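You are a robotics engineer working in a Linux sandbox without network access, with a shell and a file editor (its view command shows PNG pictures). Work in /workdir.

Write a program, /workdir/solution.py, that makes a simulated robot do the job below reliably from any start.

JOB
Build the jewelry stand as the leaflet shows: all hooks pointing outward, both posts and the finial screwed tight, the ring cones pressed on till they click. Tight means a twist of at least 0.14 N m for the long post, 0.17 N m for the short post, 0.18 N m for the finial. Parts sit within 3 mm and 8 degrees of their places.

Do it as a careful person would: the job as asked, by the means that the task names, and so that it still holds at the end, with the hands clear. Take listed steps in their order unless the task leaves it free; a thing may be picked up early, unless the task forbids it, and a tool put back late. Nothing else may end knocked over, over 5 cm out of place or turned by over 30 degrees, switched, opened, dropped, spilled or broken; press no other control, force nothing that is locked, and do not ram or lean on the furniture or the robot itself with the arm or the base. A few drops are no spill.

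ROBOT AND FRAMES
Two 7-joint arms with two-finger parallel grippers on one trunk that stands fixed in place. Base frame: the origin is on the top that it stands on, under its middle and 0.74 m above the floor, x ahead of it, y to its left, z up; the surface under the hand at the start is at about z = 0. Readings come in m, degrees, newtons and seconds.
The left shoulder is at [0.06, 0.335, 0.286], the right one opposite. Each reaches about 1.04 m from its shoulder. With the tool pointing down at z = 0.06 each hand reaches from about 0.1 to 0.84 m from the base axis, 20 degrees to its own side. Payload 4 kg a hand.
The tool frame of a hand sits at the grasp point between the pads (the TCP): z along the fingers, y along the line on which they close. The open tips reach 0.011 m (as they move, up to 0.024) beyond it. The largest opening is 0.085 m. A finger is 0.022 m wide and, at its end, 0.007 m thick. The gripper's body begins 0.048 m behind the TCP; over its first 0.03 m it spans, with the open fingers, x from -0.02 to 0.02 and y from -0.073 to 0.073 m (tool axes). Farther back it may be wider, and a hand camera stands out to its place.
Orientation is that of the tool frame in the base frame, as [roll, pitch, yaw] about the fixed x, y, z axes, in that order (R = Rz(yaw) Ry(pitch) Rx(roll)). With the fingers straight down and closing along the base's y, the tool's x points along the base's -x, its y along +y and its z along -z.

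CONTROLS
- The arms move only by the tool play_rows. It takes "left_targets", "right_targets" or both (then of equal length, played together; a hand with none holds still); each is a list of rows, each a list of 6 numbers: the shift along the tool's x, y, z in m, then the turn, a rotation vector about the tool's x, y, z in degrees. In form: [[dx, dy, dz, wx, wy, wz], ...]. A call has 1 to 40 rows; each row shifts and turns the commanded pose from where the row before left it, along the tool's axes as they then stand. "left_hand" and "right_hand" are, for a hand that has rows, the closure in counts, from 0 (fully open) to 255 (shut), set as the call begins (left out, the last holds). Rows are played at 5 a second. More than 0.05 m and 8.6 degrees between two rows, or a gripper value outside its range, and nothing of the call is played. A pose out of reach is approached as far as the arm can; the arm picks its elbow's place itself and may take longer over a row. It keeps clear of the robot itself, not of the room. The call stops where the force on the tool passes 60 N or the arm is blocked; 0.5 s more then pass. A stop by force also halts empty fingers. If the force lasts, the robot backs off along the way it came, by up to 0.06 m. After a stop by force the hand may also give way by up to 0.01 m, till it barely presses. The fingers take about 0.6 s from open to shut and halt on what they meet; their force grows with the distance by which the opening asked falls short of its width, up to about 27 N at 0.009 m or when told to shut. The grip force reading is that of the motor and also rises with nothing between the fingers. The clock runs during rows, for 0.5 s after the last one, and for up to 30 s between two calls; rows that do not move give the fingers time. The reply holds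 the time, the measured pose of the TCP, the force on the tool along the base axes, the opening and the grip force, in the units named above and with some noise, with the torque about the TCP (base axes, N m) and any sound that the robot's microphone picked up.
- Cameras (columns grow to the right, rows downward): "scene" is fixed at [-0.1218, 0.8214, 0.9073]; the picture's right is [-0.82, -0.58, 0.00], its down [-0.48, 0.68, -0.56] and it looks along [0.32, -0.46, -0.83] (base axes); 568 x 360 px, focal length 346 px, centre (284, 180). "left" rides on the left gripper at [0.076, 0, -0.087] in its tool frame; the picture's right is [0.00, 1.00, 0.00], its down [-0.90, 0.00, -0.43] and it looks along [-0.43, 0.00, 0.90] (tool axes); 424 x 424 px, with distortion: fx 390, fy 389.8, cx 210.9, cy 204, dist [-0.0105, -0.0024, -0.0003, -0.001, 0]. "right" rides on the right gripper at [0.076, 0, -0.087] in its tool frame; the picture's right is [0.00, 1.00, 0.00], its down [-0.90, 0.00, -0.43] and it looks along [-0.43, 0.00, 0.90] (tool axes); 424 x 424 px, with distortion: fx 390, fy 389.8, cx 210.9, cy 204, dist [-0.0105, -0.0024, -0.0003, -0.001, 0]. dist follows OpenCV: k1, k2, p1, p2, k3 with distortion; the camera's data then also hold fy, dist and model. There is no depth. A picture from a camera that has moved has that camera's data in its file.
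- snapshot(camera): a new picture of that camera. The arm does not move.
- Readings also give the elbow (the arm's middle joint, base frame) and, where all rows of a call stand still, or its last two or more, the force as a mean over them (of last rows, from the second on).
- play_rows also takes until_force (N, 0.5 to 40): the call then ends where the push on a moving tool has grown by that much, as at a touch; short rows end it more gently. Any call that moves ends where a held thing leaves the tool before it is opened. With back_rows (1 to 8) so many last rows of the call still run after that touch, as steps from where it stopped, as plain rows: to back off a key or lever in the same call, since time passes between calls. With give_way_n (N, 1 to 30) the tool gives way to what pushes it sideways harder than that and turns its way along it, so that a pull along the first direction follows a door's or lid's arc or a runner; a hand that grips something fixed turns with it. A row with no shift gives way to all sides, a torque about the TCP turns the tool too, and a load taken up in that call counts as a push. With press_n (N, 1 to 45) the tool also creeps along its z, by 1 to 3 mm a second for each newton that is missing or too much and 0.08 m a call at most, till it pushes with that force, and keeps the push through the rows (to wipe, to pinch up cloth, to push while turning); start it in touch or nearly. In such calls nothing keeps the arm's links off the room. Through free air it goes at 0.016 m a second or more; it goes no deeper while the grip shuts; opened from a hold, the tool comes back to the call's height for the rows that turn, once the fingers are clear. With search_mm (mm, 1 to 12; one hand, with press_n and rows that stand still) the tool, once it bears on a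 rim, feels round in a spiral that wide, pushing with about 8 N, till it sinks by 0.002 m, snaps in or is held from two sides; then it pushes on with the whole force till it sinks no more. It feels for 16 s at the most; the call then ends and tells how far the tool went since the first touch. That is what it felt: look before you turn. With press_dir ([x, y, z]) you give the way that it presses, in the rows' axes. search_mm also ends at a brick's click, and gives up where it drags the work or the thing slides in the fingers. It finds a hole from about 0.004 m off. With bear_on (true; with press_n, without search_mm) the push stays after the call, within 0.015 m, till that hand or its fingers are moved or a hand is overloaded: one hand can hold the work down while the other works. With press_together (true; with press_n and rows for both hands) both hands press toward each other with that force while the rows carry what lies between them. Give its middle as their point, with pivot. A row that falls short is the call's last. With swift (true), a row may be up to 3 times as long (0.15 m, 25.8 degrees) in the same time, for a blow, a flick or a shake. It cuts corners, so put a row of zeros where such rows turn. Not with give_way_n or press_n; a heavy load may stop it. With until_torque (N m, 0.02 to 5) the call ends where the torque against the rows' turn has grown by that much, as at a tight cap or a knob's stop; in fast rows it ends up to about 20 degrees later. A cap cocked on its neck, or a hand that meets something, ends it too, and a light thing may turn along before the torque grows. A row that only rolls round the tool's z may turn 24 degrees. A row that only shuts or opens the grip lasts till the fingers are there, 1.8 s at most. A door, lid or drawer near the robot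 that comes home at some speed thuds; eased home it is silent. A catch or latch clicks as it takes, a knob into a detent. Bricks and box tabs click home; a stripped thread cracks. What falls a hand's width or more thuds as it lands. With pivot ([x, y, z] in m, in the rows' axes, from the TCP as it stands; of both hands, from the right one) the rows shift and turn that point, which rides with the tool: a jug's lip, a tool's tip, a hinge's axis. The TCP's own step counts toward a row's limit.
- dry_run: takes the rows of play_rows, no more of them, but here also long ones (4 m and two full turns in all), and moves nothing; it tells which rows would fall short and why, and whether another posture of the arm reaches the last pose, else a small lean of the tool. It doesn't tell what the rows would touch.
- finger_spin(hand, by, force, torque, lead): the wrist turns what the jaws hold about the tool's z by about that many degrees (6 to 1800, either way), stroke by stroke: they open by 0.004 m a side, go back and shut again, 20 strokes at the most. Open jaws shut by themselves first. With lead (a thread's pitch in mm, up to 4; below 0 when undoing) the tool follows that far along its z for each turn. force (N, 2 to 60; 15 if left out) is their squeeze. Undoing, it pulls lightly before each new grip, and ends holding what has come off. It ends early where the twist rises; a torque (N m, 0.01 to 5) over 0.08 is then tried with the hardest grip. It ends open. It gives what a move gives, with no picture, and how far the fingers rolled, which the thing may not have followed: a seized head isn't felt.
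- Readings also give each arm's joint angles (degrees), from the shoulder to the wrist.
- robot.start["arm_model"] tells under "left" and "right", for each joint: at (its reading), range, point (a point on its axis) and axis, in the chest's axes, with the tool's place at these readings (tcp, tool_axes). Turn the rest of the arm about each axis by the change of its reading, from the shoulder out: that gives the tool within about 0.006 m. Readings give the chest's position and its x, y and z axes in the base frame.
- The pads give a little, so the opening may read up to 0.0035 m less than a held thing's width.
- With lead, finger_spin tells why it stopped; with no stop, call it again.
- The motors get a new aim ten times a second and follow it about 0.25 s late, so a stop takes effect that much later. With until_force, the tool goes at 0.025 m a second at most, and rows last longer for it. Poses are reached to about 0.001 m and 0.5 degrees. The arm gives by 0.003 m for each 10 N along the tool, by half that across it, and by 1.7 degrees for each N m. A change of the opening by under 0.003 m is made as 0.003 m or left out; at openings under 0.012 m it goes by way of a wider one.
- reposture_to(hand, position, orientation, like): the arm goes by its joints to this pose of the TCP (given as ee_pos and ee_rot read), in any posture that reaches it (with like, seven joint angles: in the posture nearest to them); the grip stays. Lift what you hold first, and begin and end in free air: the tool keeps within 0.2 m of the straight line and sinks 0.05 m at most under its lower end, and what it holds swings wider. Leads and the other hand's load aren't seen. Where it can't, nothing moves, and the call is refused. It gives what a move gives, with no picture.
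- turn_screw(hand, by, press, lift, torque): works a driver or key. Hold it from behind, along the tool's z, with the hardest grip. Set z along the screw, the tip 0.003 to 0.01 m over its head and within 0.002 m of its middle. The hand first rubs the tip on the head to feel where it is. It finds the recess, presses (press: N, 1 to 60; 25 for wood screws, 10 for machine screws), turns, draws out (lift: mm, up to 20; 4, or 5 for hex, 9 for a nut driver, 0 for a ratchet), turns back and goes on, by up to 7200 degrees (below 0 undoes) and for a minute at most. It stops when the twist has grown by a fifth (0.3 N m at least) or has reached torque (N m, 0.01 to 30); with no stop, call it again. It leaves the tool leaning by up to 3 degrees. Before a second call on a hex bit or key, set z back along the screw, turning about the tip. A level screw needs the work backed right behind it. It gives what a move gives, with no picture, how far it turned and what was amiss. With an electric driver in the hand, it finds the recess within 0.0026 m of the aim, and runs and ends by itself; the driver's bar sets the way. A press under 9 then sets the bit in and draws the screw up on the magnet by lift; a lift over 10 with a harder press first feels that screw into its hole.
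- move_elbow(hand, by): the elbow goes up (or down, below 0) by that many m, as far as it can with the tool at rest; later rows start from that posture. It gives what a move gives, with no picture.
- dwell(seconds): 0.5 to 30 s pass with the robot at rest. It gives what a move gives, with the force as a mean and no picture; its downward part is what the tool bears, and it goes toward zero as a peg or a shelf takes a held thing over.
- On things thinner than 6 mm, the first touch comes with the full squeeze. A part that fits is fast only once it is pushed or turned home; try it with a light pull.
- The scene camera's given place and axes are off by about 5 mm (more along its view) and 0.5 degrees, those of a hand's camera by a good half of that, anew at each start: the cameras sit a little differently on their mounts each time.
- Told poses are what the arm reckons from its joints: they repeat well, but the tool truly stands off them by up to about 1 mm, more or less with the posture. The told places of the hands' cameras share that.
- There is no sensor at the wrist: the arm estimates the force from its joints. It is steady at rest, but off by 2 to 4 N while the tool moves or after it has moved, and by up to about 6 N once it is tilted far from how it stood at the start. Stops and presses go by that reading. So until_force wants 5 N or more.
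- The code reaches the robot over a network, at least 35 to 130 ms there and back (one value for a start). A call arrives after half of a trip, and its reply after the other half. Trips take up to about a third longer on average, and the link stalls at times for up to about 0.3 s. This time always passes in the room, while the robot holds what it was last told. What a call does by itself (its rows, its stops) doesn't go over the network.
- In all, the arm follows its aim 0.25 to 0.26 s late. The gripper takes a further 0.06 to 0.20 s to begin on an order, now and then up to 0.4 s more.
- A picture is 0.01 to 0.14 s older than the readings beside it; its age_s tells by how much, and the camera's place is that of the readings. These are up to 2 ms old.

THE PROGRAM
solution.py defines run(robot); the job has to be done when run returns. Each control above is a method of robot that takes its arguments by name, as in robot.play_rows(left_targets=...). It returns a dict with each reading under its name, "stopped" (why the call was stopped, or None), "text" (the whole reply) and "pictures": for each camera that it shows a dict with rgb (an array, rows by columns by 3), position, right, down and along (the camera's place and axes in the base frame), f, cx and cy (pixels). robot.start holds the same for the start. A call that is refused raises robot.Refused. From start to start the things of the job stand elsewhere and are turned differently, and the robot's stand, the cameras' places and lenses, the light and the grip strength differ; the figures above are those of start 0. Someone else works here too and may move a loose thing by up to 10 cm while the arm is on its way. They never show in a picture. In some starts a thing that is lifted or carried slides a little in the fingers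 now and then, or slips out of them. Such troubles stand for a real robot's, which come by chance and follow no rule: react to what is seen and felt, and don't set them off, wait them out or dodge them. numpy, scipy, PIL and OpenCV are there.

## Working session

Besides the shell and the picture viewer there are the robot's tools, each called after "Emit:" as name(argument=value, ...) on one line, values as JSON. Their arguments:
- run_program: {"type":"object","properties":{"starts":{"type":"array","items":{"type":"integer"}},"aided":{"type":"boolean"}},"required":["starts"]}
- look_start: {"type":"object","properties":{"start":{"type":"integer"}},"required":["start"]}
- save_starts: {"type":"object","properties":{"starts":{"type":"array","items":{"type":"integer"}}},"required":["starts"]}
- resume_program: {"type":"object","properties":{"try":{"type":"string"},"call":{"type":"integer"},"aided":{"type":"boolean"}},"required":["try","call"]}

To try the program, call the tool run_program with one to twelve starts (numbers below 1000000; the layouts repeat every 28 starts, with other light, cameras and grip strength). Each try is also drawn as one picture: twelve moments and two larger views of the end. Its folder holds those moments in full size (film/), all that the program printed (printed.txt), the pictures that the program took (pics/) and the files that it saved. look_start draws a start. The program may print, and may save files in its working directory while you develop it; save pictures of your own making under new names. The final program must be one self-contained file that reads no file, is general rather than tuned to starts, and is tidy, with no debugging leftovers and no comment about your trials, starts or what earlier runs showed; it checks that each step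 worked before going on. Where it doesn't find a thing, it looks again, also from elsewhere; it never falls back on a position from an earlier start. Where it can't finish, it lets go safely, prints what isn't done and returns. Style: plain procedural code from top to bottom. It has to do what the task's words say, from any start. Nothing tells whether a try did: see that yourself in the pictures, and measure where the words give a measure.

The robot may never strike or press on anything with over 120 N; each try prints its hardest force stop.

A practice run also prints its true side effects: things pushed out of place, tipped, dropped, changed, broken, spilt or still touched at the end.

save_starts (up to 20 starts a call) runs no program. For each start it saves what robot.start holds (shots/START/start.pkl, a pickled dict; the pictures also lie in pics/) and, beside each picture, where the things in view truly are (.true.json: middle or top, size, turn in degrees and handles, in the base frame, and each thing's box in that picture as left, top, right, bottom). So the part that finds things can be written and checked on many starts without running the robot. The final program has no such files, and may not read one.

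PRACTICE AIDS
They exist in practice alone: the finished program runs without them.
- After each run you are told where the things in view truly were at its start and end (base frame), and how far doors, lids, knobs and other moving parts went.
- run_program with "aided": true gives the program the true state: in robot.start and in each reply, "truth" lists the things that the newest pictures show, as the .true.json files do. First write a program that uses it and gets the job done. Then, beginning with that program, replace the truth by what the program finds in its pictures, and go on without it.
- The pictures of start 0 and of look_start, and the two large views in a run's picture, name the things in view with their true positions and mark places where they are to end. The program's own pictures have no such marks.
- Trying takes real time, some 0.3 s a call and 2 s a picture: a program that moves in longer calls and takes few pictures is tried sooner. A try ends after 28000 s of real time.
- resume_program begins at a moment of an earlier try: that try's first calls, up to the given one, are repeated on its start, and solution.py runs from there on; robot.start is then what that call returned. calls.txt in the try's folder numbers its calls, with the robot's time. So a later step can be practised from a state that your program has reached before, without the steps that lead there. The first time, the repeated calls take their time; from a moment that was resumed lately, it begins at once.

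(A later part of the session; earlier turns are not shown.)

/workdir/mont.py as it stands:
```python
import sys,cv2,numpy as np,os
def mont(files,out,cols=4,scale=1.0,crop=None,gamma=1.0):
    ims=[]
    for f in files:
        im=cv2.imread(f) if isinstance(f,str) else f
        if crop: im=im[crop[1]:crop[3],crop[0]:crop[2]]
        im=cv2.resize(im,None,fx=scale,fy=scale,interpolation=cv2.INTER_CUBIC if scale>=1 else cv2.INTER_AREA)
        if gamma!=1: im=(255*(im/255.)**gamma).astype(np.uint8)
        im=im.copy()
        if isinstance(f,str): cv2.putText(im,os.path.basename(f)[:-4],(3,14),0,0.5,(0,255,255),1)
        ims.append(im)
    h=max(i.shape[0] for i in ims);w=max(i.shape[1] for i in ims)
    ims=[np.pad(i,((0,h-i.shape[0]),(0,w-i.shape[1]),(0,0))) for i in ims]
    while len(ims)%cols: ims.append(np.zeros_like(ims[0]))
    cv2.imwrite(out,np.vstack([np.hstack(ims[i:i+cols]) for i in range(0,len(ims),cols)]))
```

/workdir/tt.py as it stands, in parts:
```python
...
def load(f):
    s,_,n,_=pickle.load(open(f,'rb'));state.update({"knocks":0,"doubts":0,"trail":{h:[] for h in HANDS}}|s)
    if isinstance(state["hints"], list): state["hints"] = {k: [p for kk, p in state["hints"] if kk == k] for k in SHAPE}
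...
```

```bash
cd /workdir && grep -n "def solve_arm" -A48 src/a_base.py; grep -n "def clearance" -B2 -A28 src/e_motion.py; grep -n "def hand_shape" -A30 src/*.py | cut -d- -f3- | head -50
```

```text
90:def solve_arm(hand, tools, room=6):
91-    """For each of many tool poses, the two elbow-up postures; NaN where out of reach or too near the wrist's limits."""
92-    reach = tools[:, :3, 3] - WRIST_TO_TCP * tools[:, :3, 2] - SHOULDER[hand]
93-    span = np.linalg.norm(reach, axis=1)
94-    bend = np.arccos(np.clip((span ** 2 - UPPER_ARM ** 2 - FOREARM ** 2) / (2 * UPPER_ARM * FOREARM), -1, 1))
95-    rise = np.arccos(np.clip((span ** 2 + UPPER_ARM ** 2 - FOREARM ** 2) / (2 * UPPER_ARM * span), -1, 1))
96-    swing, lean = np.arctan2(reach[:, 1], reach[:, 0]), np.arccos(reach[:, 2] / span) - rise
97-    wrist = Rotation.from_euler("ZY", np.c_[swing, lean + bend]).as_matrix().transpose(0, 2, 1) @ tools[:, :3, :3]
98-    first = np.degrees(np.c_[swing, lean, 0 * lean, bend, np.arctan2(wrist[:, 1, 2], wrist[:, 0, 2]),
99-                             np.arccos(wrist[:, 2, 2].clip(-1, 1)), np.arctan2(-wrist[:, 2, 1], wrist[:, 2, 0])])
100-    both = np.stack([first, wrap(first * [1, 1, 1, 1, 1, -1, 1] + [0, 0, 0, 0, 180, 0, 180])], 1)
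101-    usable = (np.abs(both[..., 4:]) < np.array([175, 117, 175]) - room).all(2) & (np.abs(span - 0.4895) < 0.2375)[:, None]
102-    return np.where((usable & (freedom(both) > 15))[..., None], both, np.nan)
103-
104-
105-def postures(hand, tool, room=10):
106-    return sorted([joints for joints in solve_arm(hand, tool[None], room)[0] if np.isfinite(joints[0])], key=lambda joints: abs(joints[4]))
src/d_room.py:103:def hand_shape(width, load=()):
    """The hand at an opening, with the solids that it holds: corners, boxes and the margins that they need."""
    solids = pads(width) + finger_links(width) + HAND_BODY + list(load)
    margins = np.array([0.0] * 2 + [0.001] * 4 + [0.004] * len(HAND_BODY) + [0.0] * len(load))
    low, high = np.array([solid.min(0) for solid in solids]), np.array([solid.max(0) for solid in solids])
    return {"corners": np.vstack(solids), "corner margins": np.repeat(margins, [len(solid) for solid in solids]),
            "middles": (low + high) / 2, "halves": (high - low) / 2, "margins": margins}


def floor_room(tools, shape):
    """The room that a hand has above the table, counted five times over as the table's height is well known."""
    heights = tools[..., 2, :3] @ shape["corners"].T + tools[..., 2, 3:]
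    return 5 * (heights - shape["corner margins"] - 0.001).min(-1)


def clearance(tool, shape, points, links=()):
    """The room in metres, up to 0.03, that a hand and some points on its arm have at a pose."""
    corners = apply(tool, shape["corners"])
    room = min(0.03, floor_room(tool, shape), inside(corners, state["walls"]).min())
    high = points[points[:, 2] > 0.1]
    for link in links:
        room = min(room, (np.linalg.norm(high[:, :3] - link, axis=1) - high[:, 3]).min() - 0.05, inside(link[None], state["walls"])[0] - 0.05)
    points = points[points[:, 2] + points[:, 3] > corners[:, 2].min() - 0.03]
    points = points[np.abs(points[:, 0] - tool[0, 3]) < 0.45]
    local = (points[:, :3] - tool[:3, 3]) @ tool[:3, :3]
    near = (np.abs(local[:, 0]) < 0.13 + points[:, 3]) & (np.abs(local[:, 1]) < 0.11 + points[:, 3]) & (local[:, 2] < 0.15)
    local, radii = local[near].T.copy(), points[near, 3]
    for middle, half, margin in zip(shape["middles"], shape["halves"], shape["margins"]):
        beyond = np.abs(local - middle[:, None]) - half[:, None]
        distances = np.sqrt((np.maximum(beyond, 0) ** 2).sum(0)) + np.minimum(beyond.max(0), 0)
        room = min(room, (distances - radii).min(initial=1) - margin)
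```

```bash
cd /workdir && cat src/h_grasps.py; cat tt.py; ls runs | tail -30
```

```text
# ---------------------------------------------------------------- grasps and plans

GAPE, KNOB_GAPE, SKEW_GAPE = 0.010, 0.021, 0.018
HOVER = 0.06
REGRIP_COST = 600
LEAST_ROOM, SQUEEZE = 0.001, -0.003
OPEN_HAND = hand_shape(OPEN)


def grasps_at(tip, back, closing, width, fits, cost=0, gape=GAPE):
    """Both ways to take a part with the finger tips' middle at a point (in mm) and the hand lying back along a direction."""
    width, back = width / 1000, np.array(back, float)
    tools = [make_pose(np.array(tip) / 1000 + tip_reach(width) * back, np.array([np.cross(y, -back), y, -back]).T)
             for y in (np.array(closing, float), -np.array(closing, float))]
    return [{"tool": tool, "width": width, "fits": fits, "cost": cost, "gape": gape, "shape": hand_shape(width + gape),
             "may skew": False, "lengthwise": False} for tool in tools]


def sin_cos(degrees):
    return np.sin(np.radians(degrees)), np.cos(np.radians(degrees))


def pad_dip(lean):
    """How far, in mm, a leaning pad's corner lies below the middle of its tip."""
    sin, cos = sin_cos(abs(lean))
    return 5.75 * sin + 5.3 * (1 - cos)


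def grasps_from_above(height, width, yaws=(0,), gape=GAPE):
    found = []
    for lean in (0, 15, -15, 30, -30):
        sin, cos = sin_cos(lean)
        for yaw in yaws:
            axes = turn("z", yaw)[:3, :3]
            found += grasps_at(axes @ [6 * sin, 0, height + pad_dip(lean)], axes @ [-sin, 0, cos], axes[:, 1], width, True, 4 * abs(lean), gape)
    return found


def round_grasps(radius, height, tilt=90, most_slant=0):
    """From the top for fitting; aslant to stand the part up or to shift it."""
    found = grasps_at((0, 0, max(2.8, height - 2)), (0, 0, 1), (0, 1, 0), 2 * radius, True)
    for slant in (20, 38, 45, 52, 70, 130, 110, 90):
        sin, cos = sin_cos(slant)
        tip = (min(6, radius - 2.5 - pad_dip(90 - slant) + (tilt - 90) / 10), 0, max(height, pad_dip(slant) + 2.5))
        found += grasps_at(tip, (-sin, 0, cos), (0, 1, 0), 2 * radius, slant <= most_slant, 900 * (slant <= most_slant))
    return [grasp | {"may skew": True} for grasp in found]


def side_grasps(kind, *places):
    """Where something lies close beside a round part, it is shifted by some other place, given by height and radius."""
    found, rest = [], RESTS[kind][1]
    for height, radius in places:
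        along, _, above = 1000 * apply(rest, [0, 0, height / 1000])
        for lean in (0, 25, -25):
            sin, cos = sin_cos(lean)
            found += grasps_at((along, 0, max(above - 5, 2.5 + pad_dip(lean))), (sin, 0, cos), (0, 1, 0), 2 * radius, False, 500)
    return [grasp | {"tool": inverse(rest) @ grasp["tool"]} for grasp in found]


def end_grasps(kind):
    """Where there is no room beside a lying round part, it is shifted by its two ends."""
    rest, found = RESTS[kind][1], []
    along = 1000 * np.vstack(placed(SHAPE[kind], rest))[:, 0]
    for lean in (0, 20, -20, 35, -35):
        sin, cos = sin_cos(lean)
        tip = ((along.min() + along.max()) / 2, -8 * np.sign(lean), (1.5 if kind == "cone" else 4) + pad_dip(lean))
        found += grasps_at(tip, (0, sin, cos), (1, 0, 0), np.ptp(along), False, 400 + 300 * (abs(lean) > 30))
    return [grasp | {"tool": inverse(rest) @ grasp["tool"]} for grasp in found]


def hook_grasps():
    """A lying hook is taken aslant by its block, clear of its rod, so that a quarter turn stands it up in the hand."""
    found = []
    for side in (1, -1):
        for slant in (45, 52, 38, 0, 20, -20, -45, 58, -58):
            sin, cos = sin_cos(slant)
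            cost = 2 * abs(slant - 45) * (slant > 30) + 300 * (abs(slant) > 55)
            found += grasps_at((0, side * 2.8 * cos, 9.6 + 2.8 * sin), (0, side * cos, sin), (1, 0, 0), 14, 30 < slant < 55, cost)
        for slant in (0, 25, -25):
            sin, cos = sin_cos(slant)
            found += grasps_at((0, side * (pad_dip(slant) + 2), 2), (0, side * cos, sin), (1, 0, 0), 14, False, 250)
        for lean in (0, 25, -25, 45, -45, 58, -58):
            sin, cos = sin_cos(lean)
            tip, cost = (-2 * sin, side * (pad_dip(lean) - 4), 3.1), 30 + 4 * max(0, abs(lean) - 25)
            found += grasps_at(tip, (sin, side * cos, 0), (0, 0, 1), 29.8, False, cost, KNOB_GAPE if lean > 50 else GAPE)
    for lean in (0, 20, -20, 45, -45):
        sin, cos = sin_cos(lean)
        found += grasps_at((-2 * sin, 0, 5 + pad_dip(lean)), (sin, 0, cos), (0, 1, 0), 14, True, abs(lean) + 4 * max(0, abs(lean) - 20))
    return found


def toppled_hook_grasps():
    """A hook may also lie on the back of its block, with its rod in the air; jaws that take it by its ends have to pass the rod's knob."""
    found = []
    for lean in (45, 35, 20, 0, -20, -45):
        sin, cos = sin_cos(lean)
        found += grasps_at((pad_dip(lean) - 4.5, 0, 9 - 4 * sin), (cos, 0, sin), (0, 1, 0), 14, lean > 30, 350 - lean)
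    for side in (1, -1):
        sin, cos = sin_cos(45)
        found += grasps_at((0.9, 0.9 * side, 3.1), (cos, side * sin, 0), (0, 0, 1), 29.8, False, 300, KNOB_GAPE)
    return found


def mirror_grasps():
    """A mirror that has fallen over is taken aslant across its rim."""
    found = grasps_from_above(54, 8)
    for side in (1, -1):
        for slant in (45, 35, 55):
            sin, cos = sin_cos(slant)
            found += grasps_at((0, side * (pad_dip(slant) - 2.3), 50 - 6 * sin), (0, side * cos, sin), (1, 0, 0), 63.7, True, 300 + 4 * abs(slant - 45))
    return found


GRASPS = {
    "mirror": mirror_grasps(),
    "dish": grasps_from_above(10, 54.6),
    "cone": side_grasps("cone", (33, 10)) + end_grasps("cone") + round_grasps(12, 0, 101, 20),
    "long post": side_grasps("long post", (8, 12.4), (25, 12.4), (68, 12.4)) + round_grasps(12.4, 48),
    "short post": side_grasps("short post", (2, 12.4), (38, 12.4), (62, 3.9)) + end_grasps("short post") + round_grasps(12.4, 20),
    "finial": side_grasps("finial", (29, 9.9)) + end_grasps("finial") + round_grasps(13.3, 0),
    "six-way hub": grasps_from_above(14, 26, (0, 30, 60, 90, 120, 150), 0.007),
    "four-way hub": grasps_from_above(14, 26, (0, 45, 90, 135), 0.007),
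    "long hook": hook_grasps() + toppled_hook_grasps(),
    "short hook": hook_grasps() + toppled_hook_grasps(),
}


def backed(tools, grasp, height=HOVER):
    """The way to and from a grasp: straight up or, to get under the stand's hooks, along the fingers."""
    return tools @ shift(z=-1.7 * height) if grasp["lengthwise"] else raised(tools, height)


def alike(kind, pose, step=20):
    """The poses that a part cannot be told from."""
    if kind in ROUND and is_upright(pose):
        return [pose @ turn("z", yaw) for yaw in range(0, 360, step)]
    return [pose]


def skewed(thing, angle):
    """The pose that a lying part takes when jaws close on it askew."""
    pivot = shift(*(middle_of(thing) if thing["kind"] in HOOKS else apply(thing["pose"], GRASPS[thing["kind"]][-1]["tool"][:3, 3])))
    return pivot @ turn("z", angle) @ inverse(pivot) @ thing["pose"]


def free_spots(thing):
    """Roomy places on the table, near the part or near the slab, where a part can be put down for a new grip."""
    cells, points = grid(0.02, 0), obstacles(without=thing)
    cells = cells[(inside(cells, state["edges"]) > 0.09) & (FEET.query(cells[:, :2])[0] > 0.19)]
    room, from_post = cKDTree(points[points[:, 2] < 0.15, :2]).query(cells[:, :2])[0], np.linalg.norm(cells - state["slab"]["pose"][:3, 3], axis=1)
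    room[from_post < 0.18] = 0
    detour = np.linalg.norm(cells - middle_of(thing), axis=1) + from_post + 4 * np.maximum(0.22 - leeway(cells), 0)
    merit = np.where(room > (0.075 if "hub" in thing["kind"] or "long" in thing["kind"] else 0.05), np.minimum(room, 0.09) - 0.1 * detour, -9)
    left, right = [np.abs(np.linalg.norm(cells[:, :2] - SHOULDER[hand][:2], axis=1) - 0.46) < 0.22 for hand in HANDS]
    spots = []
    for zone in [left & right] * 8 + [left & ~right, right & ~left] * 5:
        if merit[zone].max(initial=-9) > -9:
            spots.append(cells[zone][np.argmax(merit[zone])])
            merit[np.linalg.norm(cells - spots[-1], axis=1) < 0.09] = -9
    return spots


def way_stations(thing):
    """The poses in which a part can rest between two grips, in groups of poses that are alike."""
    kind, stations = thing["kind"], []
    for spot in [] if thing["fitted"] else free_spots(thing):
        for rest in STEADY_RESTS[kind]:
            yaws = [0] if kind in ROUND and is_upright(rest) else range(0, 2 * PERIOD[kind] if "hub" in kind else 360, 30)
            stations += [alike(kind, shift(*spot) @ turn("z", yaw) @ rest, 30) for yaw in yaws]
    return stations


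def reach_costs(hand, grasp, poses):
    """For a grasp on a part at many poses: how awkward it is for the arm, and its postures there and above."""
    tools = poses @ grasp["tool"]
    costs, joints = np.full(len(tools), np.inf), np.zeros((len(tools), 2, 7), np.float32)
    chosen = np.flatnonzero((tools[:, 2, 2] < -0.42) & (np.abs(tools[:, 2, 1]) < 0.56))
    chosen = chosen[floor_room(tools[chosen], grasp["shape"]) > 0.002]
    for failed_hand, failed in state["failed"]:
        if failed_hand == hand:
            chosen = chosen[np.abs((tools[chosen] - failed) * [1, 1, 1, 15]).max((1, 2), initial=0) > 0.25]
    if len(chosen):
        down, above = solve_arm(hand, tools[chosen]), solve_arm(hand, backed(tools[chosen], grasp))
        bend, roll, pitch, spin = np.abs(down[..., 3:]).transpose(2, 0, 1)
        awkward = 0.3 * (roll + spin) + 5 * np.maximum(25 - pitch, 0) + 2 * np.maximum(roll - 90, 0) + 8 * np.maximum(np.abs(bend - 92) - 43, 0)
        awkward += 10 * np.maximum(np.maximum(roll, spin) - 155, 0) + 15 * np.maximum(pitch - 103, 0)
        awkward += 1000 * np.abs(tools[chosen, 2, 1:2])
        awkward = np.where(np.abs(above - down).max(2) < 40, awkward, np.inf)
        costs[chosen] = awkward.min(1)
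        joints[chosen] = np.stack([down, above], 2)[np.arange(len(chosen)), awkward.argmin(1)]
    return costs, joints


def room_cost(hand, shape, joints, points, least):
    """What the lack of room at a grasp costs."""
    room = posture_clearance(hand, joints[0], shape, points)
    if room < least or posture_clearance(hand, joints[1], OPEN_HAND, points) < 0.003:
        return np.inf
    return 20000 * max(0, 0.008 - room) + 200000 * max(0, LEAST_ROOM - room)


def can_draw_out(kind, pose, grasp, shape, points):
    loaded = hand_shape(grasp["width"], placed(SHAPE[kind], inverse(grasp["tool"])))
    return all(clearance(backed(pose @ grasp["tool"], grasp, height), solids, points) > 0
               for height in np.linspace(0.006, HOVER, 8) for solids in (shape, loaded))


def cheapest_chain(costs, grasp_costs):
    """From costs by station and hold: the pairs of them that lead from the first station to the last, or None."""
    ahead, onward = [costs[-1] + grasp_costs], []
    for _ in range(3):
        onward.append((costs[1:-1] + ahead[-1]).min(1) + REGRIP_COST)
        ahead.append(np.minimum(ahead[0], (costs[1:-1] + onward[-1][:, None]).min(0, initial=np.inf) + grasp_costs))
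    chain, station = [], 0
    for level in (3, 2, 1, 0):
        hold = np.argmin(costs[station] + ahead[level])
        if np.isinf(costs[station, hold] + ahead[level][hold]):
            return None
        if ahead[0][hold] <= ahead[level][hold]:
            return chain + [(station, hold), (len(costs) - 1, hold)]
        chain += [(station, hold), (1 + np.argmin(costs[1:-1, hold] + onward[level - 1]), hold)]
        station = chain[-1][0]


def plan(thing, goals=None, least=LEAST_ROOM):
    """The picks and places, in turn, that bring a part to one of the goal poses (or any free spot) with few grips; or None."""
    kind, points = thing["kind"], {hand: with_other_arm(obstacles(without=thing), hand) for hand in HANDS}
    holds = [(hand, grasp) for hand in HANDS for grasp in GRASPS[kind]]
    if least == SQUEEZE:
        holds += [(hand, grasp | {"lengthwise": True, "cost": grasp["cost"] + 300, "may skew": grasp["may skew"] or kind in HOOKS, "fits": False})
                  for hand, grasp in holds]
    skews = (15, -15, 30, -30) if kind in ROUND + HOOKS and not is_upright(thing["pose"]) else ()
    stations = [alike(kind, thing["pose"]) + [skewed(thing, angle) for angle in skews], *way_stations(thing)]
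    stations.append([pose for goal in goals for pose in alike(kind, goal)] if goals else sum(stations[1:], []) or [thing["pose"]])
    poses, firsts = np.concatenate(stations), np.cumsum([0] + [len(station) for station in stations])
    if thing is state["held"]:
        holds.append((thing["hand"], thing["grasp"] | {"tool": inverse(thing["grip"]), "lengthwise": False}))
    costs, joints = [np.stack(table, 1) for table in zip(*[reach_costs(hand, grasp, poses) for hand, grasp in holds])]
    costs[firsts[-2]:, [bool(goals) and not grasp["fits"] for _, grasp in holds]] = np.inf
    costs[1:1 + len(skews)] += 200 + 10 * np.abs(skews).reshape(-1, 1) + [0 if grasp["may skew"] else np.inf for _, grasp in holds]
    costs[:firsts[1]] += [80 * (OTHER[hand] not in state["parked"]) for hand, _ in holds]
    costs += 60 * np.linalg.norm(poses[:, :3, 3] - thing["pose"][:3, 3], axis=1, keepdims=True)
    checked = np.zeros(costs.shape, bool)
    if thing is state["held"]:
        costs[:firsts[1]], costs[0, -1], checked[0, -1] = np.inf, 0, True
    while chain := cheapest_chain(np.minimum.reduceat(costs, firsts[:-1]), np.array([grasp["cost"] for _, grasp in holds])):
        steps = [(firsts[station] + np.argmin(costs[firsts[station]:firsts[station + 1], hold]), hold) for station, hold in chain]
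        if all(checked[step] for step in steps):
            return [{"hand": holds[hold][0], "grasp": holds[hold][1], "pose": poses[row], "joints": joints[row, hold, 1].astype(float),
                     "skew": (0, *skews)[row] if row <= len(skews) else 0, "cost": costs[row, hold], "least": least} for row, hold in steps]
        for row, hold in steps:
            if not checked[row, hold]:
                hand, grasp = holds[hold]
                shape = hand_shape(grasp["width"] + GAPE + SKEW_GAPE) if 0 < row <= len(skews) else grasp["shape"]
                costs[row, hold] += room_cost(hand, shape, joints[row, hold], points[hand], least if row < firsts[1] else LEAST_ROOM)
                if grasp["lengthwise"] and not can_draw_out(kind, poses[row], grasp, shape, points[hand]):
                    costs[row, hold] = np.inf
                checked[row, hold] = True
    return None
exec(open('dv.py').read())
def note(*a):
    if os.environ.get('V'): print(*a)
def checkpoint(*a,**k): pass
def load(f):
    s,_,n,_=pickle.load(open(f,'rb'));state.update({"knocks":0,"doubts":0,"trail":{h:[] for h in HANDS}}|s)
    if isinstance(state["hints"], list): state["hints"] = {k: [p for kk, p in state["hints"] if kk == k] for k in SHAPE}
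def last(run): return sorted(glob.glob(f'runs/{run}/c*.pkl'))[-1]
def show(kind,steps): return steps and [(s["hand"][0], [i for i, g in enumerate(GRASPS[kind]) if g is s["grasp"]], s["skew"], round(s["cost"]), s["pose"][:2, 3].round(2).tolist()) for s in steps]
def dump(*kinds):
    for t in state['things']:
        if not kinds or t['kind'] in kinds: print(t['kind'],t['pose'][:3,3].round(3),'fit' if t['fitted'] else '', round(t.get('match',0),2), round(t.get('trust',0),2), 'z',t['pose'][:3,2].round(2),'x',t['pose'][:3,0].round(2))
def why(thing,poses,label,fits=False):
    pts={h:with_other_arm(obstacles(without=thing),h) for h in HANDS}
    for h in HANDS:
        out=[]
        for i,g in enumerate(GRASPS[thing['kind']]):
            if fits and not g['fits']: continue
            c,j=reach_costs(h,g,np.array(poses))
            for k in np.flatnonzero(np.isfinite(c)):
                out.append((i,round(c[k]),round(1000*posture_clearance(h,j[k,0],g['shape'],pts[h])),round(1000*posture_clearance(h,j[k,1],OPEN_HAND,pts[h]))))
        print(label,h,sorted(out,key=lambda o:-min(o[2],o[3]))[:8])
067_start2810
068_start2802
069_start2802
070_start2810
071_start2810
072_start2802
073_start2812
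073_start2813
073_start2814
073_start2815
073_start2816
073_start2817
073_start2818
073_start2819
073_start2820
073_start2821
073_start2822
073_start2823
074_start2824
074_start2825
074_start2826
074_start2827
074_start2828
074_start2829
074_start2830
074_start2831
074_start2832
074_start2833
074_start2834
074_start2835
```

```bash
cd /workdir && sed -n 1,89p src/a_base.py | grep -n -i "LIMIT\|RANGE\|def freedom" -A6 | head -60; ls runs/060_start2224 | head -40 | tr '\n' ' '; ls runs/074_start2824; tail -5 runs/074_start2824/calls.txt | cut -c1-200; grep -n "walls" src/*.py | cut -c1-220
```

```text
85:def freedom(joints):
86-    """How far, in degrees, postures are from the singular ones, in which the arm cannot tell the force on its tool."""
87-    return np.hypot(joints[..., 5], np.minimum(np.abs(joints[..., 1]), np.abs(np.abs(joints[..., 4]) - 90)))
88-
89-
c0038.pkl c0045.pkl c0047.pkl c0056.pkl c0063.pkl c0065.pkl c0072.pkl c0080.pkl c0091.pkl c0101.pkl c0103.pkl c0114.pkl c0121.pkl c0128.pkl c0136.pkl c0143.pkl c0153.pkl c0155.pkl c0166.pkl c0172.pkl c0178.pkl c0186.pkl c0194.pkl c0204.pkl c0207.pkl c0218.pkl c0225.pkl c0227.pkl c0264.pkl c0271.pkl c0274.pkl c0282.pkl c0288.pkl c0290.pkl c0297.pkl c0303.pkl c0306.pkl c0313.pkl c0320.pkl c0325.pkl calls.txt
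film
film.png
pics
printed.txt
solution.py
409 940.6 s reposture_to
410 942.2 s reposture_to
411 943.5 s play_rows
412 943.6 s snapshot
413 948.6 s reposture_to
src/d_room.py:35:    state["walls"] = hull.equations[hull.equations[:, 0] > -0.6]
src/d_room.py:121:    room = min(0.03, floor_room(tool, shape), inside(corners, state["walls"]).min())
src/d_room.py:124:        room = min(room, (np.linalg.norm(high[:, :3] - link, axis=1) - high[:, 3]).min() - 0.05, inside(link[None], state["walls"])[0] - 0.05)
```

```bash
cd /workdir && python - <<'E'
import pickle,glob
s=pickle.load(open(sorted(glob.glob('shots/*/start.pkl'))[0],'rb'))
print([ (j['range']) for j in s['arm_model']['right']['joints']] if 'joints' in s['arm_model']['right'] else s['arm_model']['right'])
E
grep -n "PLAN\|TROUBLE\|CHECK" runs/060_start2224/log.txt | head -30 | cut -c1-220; cat runs/074_start2824/*.txt | grep -i "truly\|slab\|post" | head -10 | cut -c1-600; cat t77.py
```

```text
{'at': [51.03, 26.33, -0.21, 71.18, 0.08, 82.51, 128.83], 'range': [[-175.0, 175.0], [-126.0, 126.0], [-175.0, 175.0], [2.0, 145.0], [-175.0, 175.0], [-117.0, 117.0], [-175.0, 175.0]], 'point': [[0.06, -0.33, -0.1283], [0.0642, -0.3334, 0.0], [0.1278, -0.2648, 0.1886], [0.1815, -0.1883, 0.3771], [0.306, -0.0232, 0.3499], [0.3716, 0.0588, 0.336], [0.3714, 0.0589, 0.1686]], 'axis': [[0.0, 0.0, 1.0], [-0.7775, 0.6289, 0.0], [-0.279, -0.3449, -0.8962], [-0.7796, 0.6263, 0.0016], [-0.6207, -0.773, 0.1308], [-0.7797, 0.6262, 0.0003], [0.0005, 0.0002, 1.0]], 'slides': [False, False, False, False, False, False, False], 'tcp': [0.3713, 0.0589, 0.0265], 'tool_axes': [[-1.0, -0.0011, 0.0005], [-0.0011, 1.0, -0.0002], [-0.0005, -0.0002, -1.0]]}
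40:   71.7 CHECKPOINT mirror 38
41:   71.7 PLAN mirror [('l', [1], 0, 83, [0.3, 0.57]), ('l', [1], 0, 29, [0.33, 0.45])]
51:  119.5 CHECKPOINT mirror 45
56:  123.2 CHECKPOINT seat 47
73:  138.7 CHECKPOINT dish 56
74:  138.7 PLAN dish [('l', [2], 0, 75, [0.17, 0.48]), ('l', [2], 0, 15, [0.26, 0.46])]
84:  154.0 CHECKPOINT dish 63
89:  155.8 CHECKPOINT seat 65
103:  165.5 CHECKPOINT cone 72
104:  165.5 PLAN cone [('r', [22], -30, 705, [0.21, 0.1]), ('r', [22], 0, 34, [0.4, 0.02]), ('r', [16], 0, 17, [0.4, 0.02]), ('r', [16], 0, 100, [0.29, 0.22])]
115:  190.2 CHECKPOINT cone 80
130:  215.7 CHECKPOINT cone 91
131:  215.7 PLAN cone [('r', [16], 0, 2, [0.2, 0.1]), ('r', [16], 0, 100, [0.29, 0.22])]
144:  233.7 CHECKPOINT cone 101
149:  236.4 CHECKPOINT seat 103
168:  253.4 CHECKPOINT cone 114
169:  253.4 PLAN cone [('r', [32], 0, 15, [0.09, 0.2]), ('r', [32], 0, 39, [0.65, -0.04]), ('r', [20], 0, 122, [0.65, -0.04]), ('r', [20], 0, 25, [0.18, 0.12]), ('r', [16], 0, 12, [0.18, 0.12]), ('r', [16], 0, 105, [0.25
179:  268.7 CHECKPOINT cone 121
188:  282.1 CHECKPOINT cone 128
189:  282.1 PLAN cone [('r', [20], 0, 85, [0.65, -0.04]), ('r', [20], 0, 17, [0.44, -0.18]), ('r', [17], 0, 17, [0.44, -0.18]), ('r', [17], 0, 118, [0.33, 0.26])]
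200:  298.8 CHECKPOINT cone 136
209:  316.3 CHECKPOINT cone 143
210:  316.3 PLAN cone [('r', [17], 0, 3, [0.44, -0.18]), ('r', [17], 0, 119, [0.33, 0.26])]
223:  332.7 CHECKPOINT cone 153
228:  336.5 CHECKPOINT seat 155
247:  354.4 CHECKPOINT cone 166
248:  354.4 PLAN cone [('r', [32], 0, 15, [0.43, 0.28]), ('r', [32], 0, 7, [0.44, 0.21]), ('r', [22], 0, 94, [0.44, 0.21]), ('r', [22], 0, 46, [0.42, 0.18]), ('r', [16], 0, 8, [0.42, 0.18]), ('r', [16], 0, 106, [0.25, 0.
257:  368.7 CHECKPOINT cone 172
265:  380.8 CHECKPOINT cone 178
266:  380.8 PLAN cone [('r', [22], 0, 90, [0.44, 0.21]), ('r', [22], 0, 42, [0.42, 0.18]), ('r', [16], 0, 4, [0.42, 0.18]), ('r', [16], 0, 106, [0.25, 0.26])]
1 2.6 s reposture_to
2 9.6 s reposture_to
4 11.2 s reposture_to
6 14.4 s reposture_to
13 21.2 s reposture_to
14 26.5 s reposture_to
16 29.5 s reposture_to
18 33.6 s reposture_to
20 36.1 s reposture_to
22 42.3 s reposture_to
exec(open('tt.py').read())
from PIL import Image
load(sorted(glob.glob('runs/064_start2810/c*.pkl'))[0])
def pic(n,w):
    p=json.load(open(f'runs/063_start2810/pics/{n}.json')); p['rgb']=np.array(Image.open(f'runs/063_start2810/pics/{n}.png').convert('RGB'))
    return make_view(n.split('_')[1],p,w)
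m=loose('mirror')[0]; m.update(fitted=True,pose=open_seats('mirror')[0])
ims=[]
for n in ('095_right','097_right','113_left','121_left','123_left','1009_right','1025_right'):
    v=pic(n,.085)
    try: track_stand(v,m['pose'][:3,3])
    except Trouble as e: print(e)
    s=[sight_of(v,m)]
    p,match,_=best_fit(s,[m['pose']@turn('x',a) for a in (0,4,-4)],(0.5,0.5,0.5,4,2,2),m['pose'])
    print(n,round(match,2),Rotation.from_matrix((inverse(m['pose'])@p)[:3,:3]).as_rotvec(degrees=True).round(1))
    im=bgr(v,3); draw(im,v,solids_of([m]),3); c=project(v,middle_of(m)[None])[0]*3; x,y=np.clip(c.astype(int)-200,0,1272-400); ims.append(im[y:y+400,x:x+400])
ims.append(0*ims[0])
cv2.imwrite('tmp/m.png',np.vstack([np.hstack(ims[:4]),np.hstack(ims[4:])]))
v=pic('113_left',.0546); tool=raised(v['tool'],-0.06)
print(tool.round(3))
pts=obstacles()
mp=apply(m['pose'],np.vstack(SHAPE['mirror']))
loc=1000*apply(inverse(tool),mp)
top=loc[loc[:,2]<-35]
print(np.unique(top.round(0),axis=0)[::3])
for w in (.0546,.0646):
    print([round(1000*clearance(tool,[s],pts),1) for s in hand_shape(w)] if isinstance(hand_shape(w),list) else clearance(tool,hand_shape(w),pts))
sk=balls(apply(m['pose'],SKIN['mirror']),0)
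for w in (.0546,.0646,.085):
  for h in (0,-0.003,0.02,0.04,0.06):
    sh=hand_shape(w); local=apply(inverse(raised(tool,h)),sk[:,:3]).T; out=[]
    for middle,half in zip(sh['middles'],sh['halves']):
        b=np.abs(local-middle[:,None])-half[:,None]; out.append(round(1000*(np.sqrt((np.maximum(b,0)**2).sum(0))+np.minimum(b.max(0),0)).min(),1))
    print(w,h,out)
```

```bash
cd /workdir && grep -n "long post\|mirror" src/b_shapes.py src/f_finding.py src/e_motion.py src/g_survey.py src/d_room.py src/c_pictures.py | cut -c1-330; sed -n 20,45p src/d_room.py; grep -n "^def lathe" -A8 src/b_shapes.py; grep -n "^def " src/b_shapes.py; grep -n "def forget" -A12 src/f_finding.py src/e_motion.py | cut -d- -f3-; grep -n "def update_things" -A50 src/f_finding.py | cut -d- -f2-
```

```text
src/b_shapes.py:40:def mirror():
src/b_shapes.py:51:    "mirror": mirror(),
src/b_shapes.py:54:    "long post": post(70),
src/b_shapes.py:68:MIDDLE = {kind: SHAPE[kind][0].mean(0) for kind in SHAPE} | {"mirror": np.array([0, 0, 0.05])}
src/b_shapes.py:70:ROUND = ("dish", "cone", "long post", "short post", "finial")
src/b_shapes.py:71:PERIOD = dict.fromkeys(SHAPE, 360) | {"slab": 180, "mirror": 180, "six-way hub": 60, "four-way hub": 90}
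src/b_shapes.py:83:for name, tilt in (("cone", 101), ("long post", 90), ("short post", 90), ("finial", 90)):
src/b_shapes.py:87:RESTS["mirror"] = [np.eye(4), resting("mirror", turn("x", 90))]
src/b_shapes.py:88:STEADY_RESTS = RESTS | {"mirror": RESTS["mirror"][1:], "long hook": RESTS["long hook"][:4], "short hook": RESTS["short hook"][:3]}
src/f_finding.py:67:    """Fits a part to some views, each with its usable pixels: by colour, and metal also by sharp edges, as it mirrors what is round it."""
src/e_motion.py:41:        held.update(width=opening(held["hand"]), grasp=held["grasp"] | {"fits": held["kind"] == "mirror"})
FEET = cKDTree([(0, 0), SHOULDER["left"][:2], SHOULDER["right"][:2]])
FINE_GRID = grid(0.004, 0.001)
WITHIN_REACH = np.array([cell for cell in grid(0.02, 0) if 0.06 < FEET.query(cell[:2])[0] < 0.8])


def bare_table(view):
    return tidy((view["table"] > 0.5) & view["free"], 4)


def widen_table(view):
    """Adds what a view shows of the table to its known outline. Past the outline there may be a wall, except behind the robot."""
    shown = back_project(view, np.argwhere(bare_table(view)[::3, ::3])[:, ::-1] * 3.0, 0)[:, :2]
    points = np.vstack([state["table"], shown[np.linalg.norm(shown, axis=1) < 1.5]])
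    hull = ConvexHull(points)
    state["table"], state["edges"] = points[hull.vertices], hull.equations
    state["walls"] = hull.equations[hull.equations[:, 0] > -0.6]


def inside(points, edges):
    """How far some points lie inside the nearest of some edges."""
    return -(points[:, :2] @ edges[:, :2].T + edges[:, 2]).max(1)


def leeway(points):
    """How far inside the table's edges a part would stay if it fell from some points and bounced."""
    return inside(points, state["edges"]) - 0.5 * points[:, 2]
9:def lathe(*profile, at=(0, 0), sides=20):
10-    """A round solid from pairs of height and radius."""
11-    angles = np.arange(sides) * 2 * np.pi / sides
12-    return np.array([[at[0] + r * np.cos(a), at[1] + r * np.sin(a), z] for z, r in profile for a in angles]) / 1000
13-
14-
15-def wire(start, end, radius):
16-    run, rise = end[0] - start[0], end[1] - start[1]
17-    along = shift(start[0] / 1000, 0, start[1] / 1000) @ turn("y", heading([rise, run]))
5:def block(x0, x1, y0, y1, z0, z1):
9:def lathe(*profile, at=(0, 0), sides=20):
15:def wire(start, end, radius):
21:def hook(bend):
31:def hub(ways):
36:def post(length):
40:def mirror():
75:def resting(kind, attitude=np.eye(4)):
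91:def placed(solids, pose):
95:def skin(solids, spacing):
112:def tip_reach(width):
117:def pads(width):
123:def finger_links(width):
src/f_finding.py:178:def forget(thing):
    """Strikes a part off the list and notes its last place, to look there if it is missed; first of all if it has been in hand."""
    state["things"] = [other for other in state["things"] if other is not thing]
    hints = state["hints"][thing["kind"]]
    hints.insert(0 if "grip" in thing else len(hints), middle_of(thing) * [1, 1, 0])
155:def update_things(view):
    """Brings the list of loose parts up to date with a view."""
    for thing in loose():
        pixels = project(view, apply(thing["pose"], SKIN[thing["kind"]]))
        empty = np.maximum(view["table"] + view["wood"], view["slab"] * (thing["kind"] != "short hook") * (1 - view[COLOUR[thing["kind"]]]))
        if pick_pixels(empty * view["free"], pixels).mean() > 0.7:
            forget(thing)
    free, found = usable_pixels(view, fitted()), []
    for colour in ("teal", "pink", "metal"):
        found += search(view, colour, free)
        free = free & ~cv2.dilate(silhouette(view, solids_of(found)), disc(2))
    for new in found:
        beside = [other["kind"] for other in found if other["kind"] != new["kind"] and same_place(other, new)]
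        old = sorted([thing for thing in loose() if thing["kind"] not in beside and same_place(thing, new)], key=lambda thing: -thing["trust"])
        if not old:
            state["things"].append(new)
        elif new["trust"] > 0.85 * old[0]["trust"]:
            old[0].update(new)
            for thing in old[1:]:
                forget(thing)
    map_clutter(view)


def forget(thing):
    """Strikes a part off the list and notes its last place, to look there if it is missed; first of all if it has been in hand."""
    state["things"] = [other for other in state["things"] if other is not thing]
    hints = state["hints"][thing["kind"]]
    hints.insert(0 if "grip" in thing else len(hints), middle_of(thing) * [1, 1, 0])
```

```bash
cd /workdir && for s in 2824 2826 2830 2832 2835; do echo == $s; cat runs/074_start$s/printed.txt | cut -c1-300 | head -8; wc -l runs/074_start$s/calls.txt; done; cat pm.py; ls runs/074_start2832/pics | grep png | tr '\n' ' ' | cut -c1-900
```

```text
== 2824
At the dish: the dish was not gripped well.
At the dish: the dish is not where it was.
At the dish: the stand does not look as expected.
At the cone: the cone is not where it was.
At the long post: there was no way to fit a long post.
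At the long post: there was no way to fit a long post.
At the long post: there was no way to fit a long post.
At the long post: there was no way to fit a long post.
413 runs/074_start2824/calls.txt
== 2826
At the mirror: the finial slipped out of the fingers.
At the dish: the dish sits badly in the fingers.
At the cone: the cone slipped out of the fingers.
At the long hook: the long hook slipped out of the fingers.
At the long hook: the long hook was not gripped well.
At the long hook: the long hook slipped out of the fingers.
At the long hook: the long hook sits badly in the fingers.
At the long hook: the long hook slipped out of the fingers.
740 runs/074_start2826/calls.txt
== 2830
At the cone: there was no way to fit a cone.
At the cone: there was no way to fit a cone.
At the cone: the cone was not gripped well.
At the short hook: the short hook did not stay in its seat.
At the short hook: the short hook does not look as expected.
At the short hook: the short hook sits badly in the fingers.
At the short hook: there is nowhere to put the short hook.
At the short hook: the short hook does not go into its seat.
999 runs/074_start2830/calls.txt
== 2832
At the mirror: the mirror slipped out of the fingers.
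At the mirror: there was no way to fit a mirror.
At the mirror: the mirror does not look as expected.
At the mirror: there was no way to fit a mirror.
At the mirror: the long hook does not look as expected.
At the mirror: there was no way to fit a mirror.
At the mirror: there was no way to fit a mirror.
At the mirror: the mirror does not go into its seat.
197 runs/074_start2832/calls.txt
== 2835
At the cone: the cone slipped out of the fingers.
At the short post: the short post slipped out of the fingers.
At the short post: the short post slipped out of the fingers.
At the short post: there was no way to fit a short post.
At the short post: there was no way to fit a short post.
At the short post: there was no way to fit a short post.
At the short post: there was no way to fit a short post.
At the short post: there was no way to fit a short post.
621 runs/074_start2835/calls.txt
import sys,glob,os
from mont import mont
run,a,b=sys.argv[1],int(sys.argv[2]),int(sys.argv[3])
snaps=[int(l.split()[0]) for l in open(f'runs/{run}/calls.txt') if 'snapshot' in l]
fs=sorted(glob.glob(f'runs/{run}/pics/*.png'),key=lambda f:int(os.path.basename(f).split('_')[0]))[3:]
sel=[(n,f) for n,f in zip(snaps,fs) if a<=n<=b]
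print(len(snaps),len(fs),[(n,os.path.basename(f)) for n,f in sel])
mont([f for n,f in sel],'tmp/m.png',int(sys.argv[4]) if len(sys.argv)>4 else 4,float(sys.argv[5]) if len(sys.argv)>5 else .9,gamma=.8)
000_left.png 000_right.png 000_scene.png 004_left.png 006_left.png 008_left.png 011_left.png 013_left.png 016_left.png 018_left.png 021_left.png 025_left.png 029_left.png 032_left.png 034_left.png 039_right.png 041_right.png 044_right.png 046_right.png 048_right.png 052_right.png 060_right.png 069_left.png 078_left.png 081_left.png 083_left.png 086_left.png 088_left.png 091_left.png 093_left.png 096_left.png 099_left.png 101_left.png 103_left.png 106_left.png 108_left.png 110_left.png 112_left.png 115_left.png 117_left.png 125_left.png 135_left.png 148_left.png 156_left.png 164_left.png 173_left.png 184_left.png 186_left.png 188_left.png 190_left.png 192_left.png 194_left.png 197_left.png 199_left.png 201_left.png 203_left.png 205_left.png 208_left.png 210_left.png 212_left.png 218_left.png 226_left.png 
```

```bash
cd /workdir && sed -n 36,46p src/b_shapes.py; sed -n 25,46p src/e_motion.py; grep -n "^def fit(" -A42 src/c_pictures.py | cut -d- -f2-; cat runs/074_start2832/printed.txt | sed -n 8,14p; sed -n 8,22p runs/074_start2830/printed.txt; python pm.py 074_start2832 108 165 4 0.8 | cut -c1-400
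```

```text
def post(length):
    return [lathe((0, 12.5), (length, 12.5)), lathe((length, 3.88), (length + 38, 3.88))]


def mirror():
    rim = [np.vstack([apply(turn("y", a), block(29.5, 32, -4, 4, 0, 0)) for a in (angle, angle + 15)]) + [0, 0, 0.05]
           for angle in range(0, 360, 15)]
    return rim + [block(-17, 17, -3, 3, 14, 20)]


SLAB_TOP = 0.018

def call(control, **arguments):
    """Runs one of the robot's controls, and notes sounds and the loss of a held part."""
    try:
        reply = state["reading"] = getattr(state["robot"], control)(**arguments)
    except state["robot"].Refused as refusal:
        raise Blocked(f"{control} was refused: {refusal}") from refusal
    state["heard"] += str(reply.get("heard", ""))
    held = state["held"]
    if held and opening(held["hand"]) < 0.002:
        state["held"], held["pose"] = None, tool_pose(held["hand"]) @ held["grip"]
        forget(held)
        open_jaws(held["hand"])
        raise Trouble(f"the {held['kind']} slipped out of the fingers")
    if held and "left the" in str(reply["stopped"]):
        call("dwell", seconds=0.5)
        held.update(width=opening(held["hand"]), grasp=held["grasp"] | {"fits": held["kind"] == "mirror"})
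        raise Trouble(f"the {held['kind']} slipped and hangs in the fingers")
    return reply


def play(hand, rows, width=None, **options):
186:def fit(sights, pose, play, frame=None, reaches=(8, 5, 3, 2)):
    """Moves a pose until the outlines of its solids lie on the edges in the pictures.

    A sight is a view, a colour, solids and a mask of the usable pixels. The play tells how far the pose may be off, in
    millimetres along and degrees about the axes of the frame (by default level axes at the pose).
    Returns the pose, the share of the outline in sight that matches, and the share that is in sight."""
    frame = shift(*pose[:3, 3]) if frame is None else frame
    play = np.r_[np.array(play[:3]) / 1000, np.radians(play[3:])]
    local, twist = inverse(frame) @ pose, np.zeros(6)
    for reach in (*reaches, 0):
        pose = frame @ twist_pose(twist) @ local
        centre = frame[:3, 3] + frame[:3, :3] @ twist[:3]
        slopes, misses, total, shown = [np.zeros((0, 6))], [np.zeros(0)], 0, []
        for view, colour, solids, free in sights:
            points, pixels, normals, share = contour(view, placed(solids, pose), free)
            if colour == "sharp" and any(solids is SHAPE[kind] for kind in HOOKS):
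                points, pixels, normals = map(np.vstack, zip((points, pixels, normals), creases(view, apply(pose, HOOK_BLOCK), free)))
            total += len(points)
            shown.append(share)
            if len(points):
                miss, found = find_edges(view, colour, pixels, normals, reach or 2)
                points, pixels, normals = points[found], pixels[found], normals[found]
                pull = np.array([((project(view, points + 1e-5 * axis) - pixels) * normals).sum(1) for axis in np.eye(3)]).T / 1e-5
                slopes.append(np.c_[pull @ frame[:3, :3], np.cross(points - centre, pull) @ frame[:3, :3]] * play)
                misses.append(miss[found])
        slopes, misses, step = np.vstack(slopes), np.concatenate(misses), np.zeros(6)
        if not reach:
            return pose, (np.abs(misses) < 1.3).sum() / max(total, 8), max(shown)
        for _ in range(4):
            weights = 1 / (1 + ((misses - slopes @ step) / max(0.5, reach / 4)) ** 2)
            step = np.linalg.solve(slopes.T @ (slopes * weights[:, None]) + 2 * np.eye(6), slopes.T @ (weights * misses) - 2 * twist / play)
        twist = twist + step * play


def best_fit(sights, guesses, *options):
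    return max([fit(sights, guess, *options) for guess in guesses], key=lambda result: result[1])
At the mirror: the mirror does not go into its seat.
At the mirror: the mirror did not stay in its seat.
At the mirror: there was no way to fit a mirror.
At the mirror: there was no way to fit a mirror.
At the mirror: there was no way to fit a mirror.
At the mirror: there was no way to fit a mirror.
At the mirror: there was no way to fit a mirror.
At the short hook: the short hook does not go into its seat.
At the short hook: the short hook does not go into its seat.
At the short hook: the short hook does not go into its seat.
At the short hook: the left arm finds no clear way.
At the short hook: the left arm finds no clear way.
At the short hook: the right arm finds no clear way.
At the short hook: the right arm finds no clear way.
At the short hook: the right arm finds no clear way.
At the short hook: the right arm finds no clear way.
At the short hook: the right arm finds no clear way.
At the short hook: the right arm finds no clear way.
At the short hook: there was no way to fit a short hook.
At the short hook: the right arm finds no clear way.
At the short hook: the right arm finds no clear way.
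At the short hook: the right arm finds no clear way.
59 59 [(111, '135_left.png'), (122, '148_left.png'), (128, '156_left.png'), (135, '164_left.png'), (143, '173_left.png'), (152, '184_left.png'), (154, '186_left.png'), (156, '188_left.png'), (158, '190_left.png'), (160, '192_left.png'), (162, '194_left.png'), (164, '197_left.png')]
```

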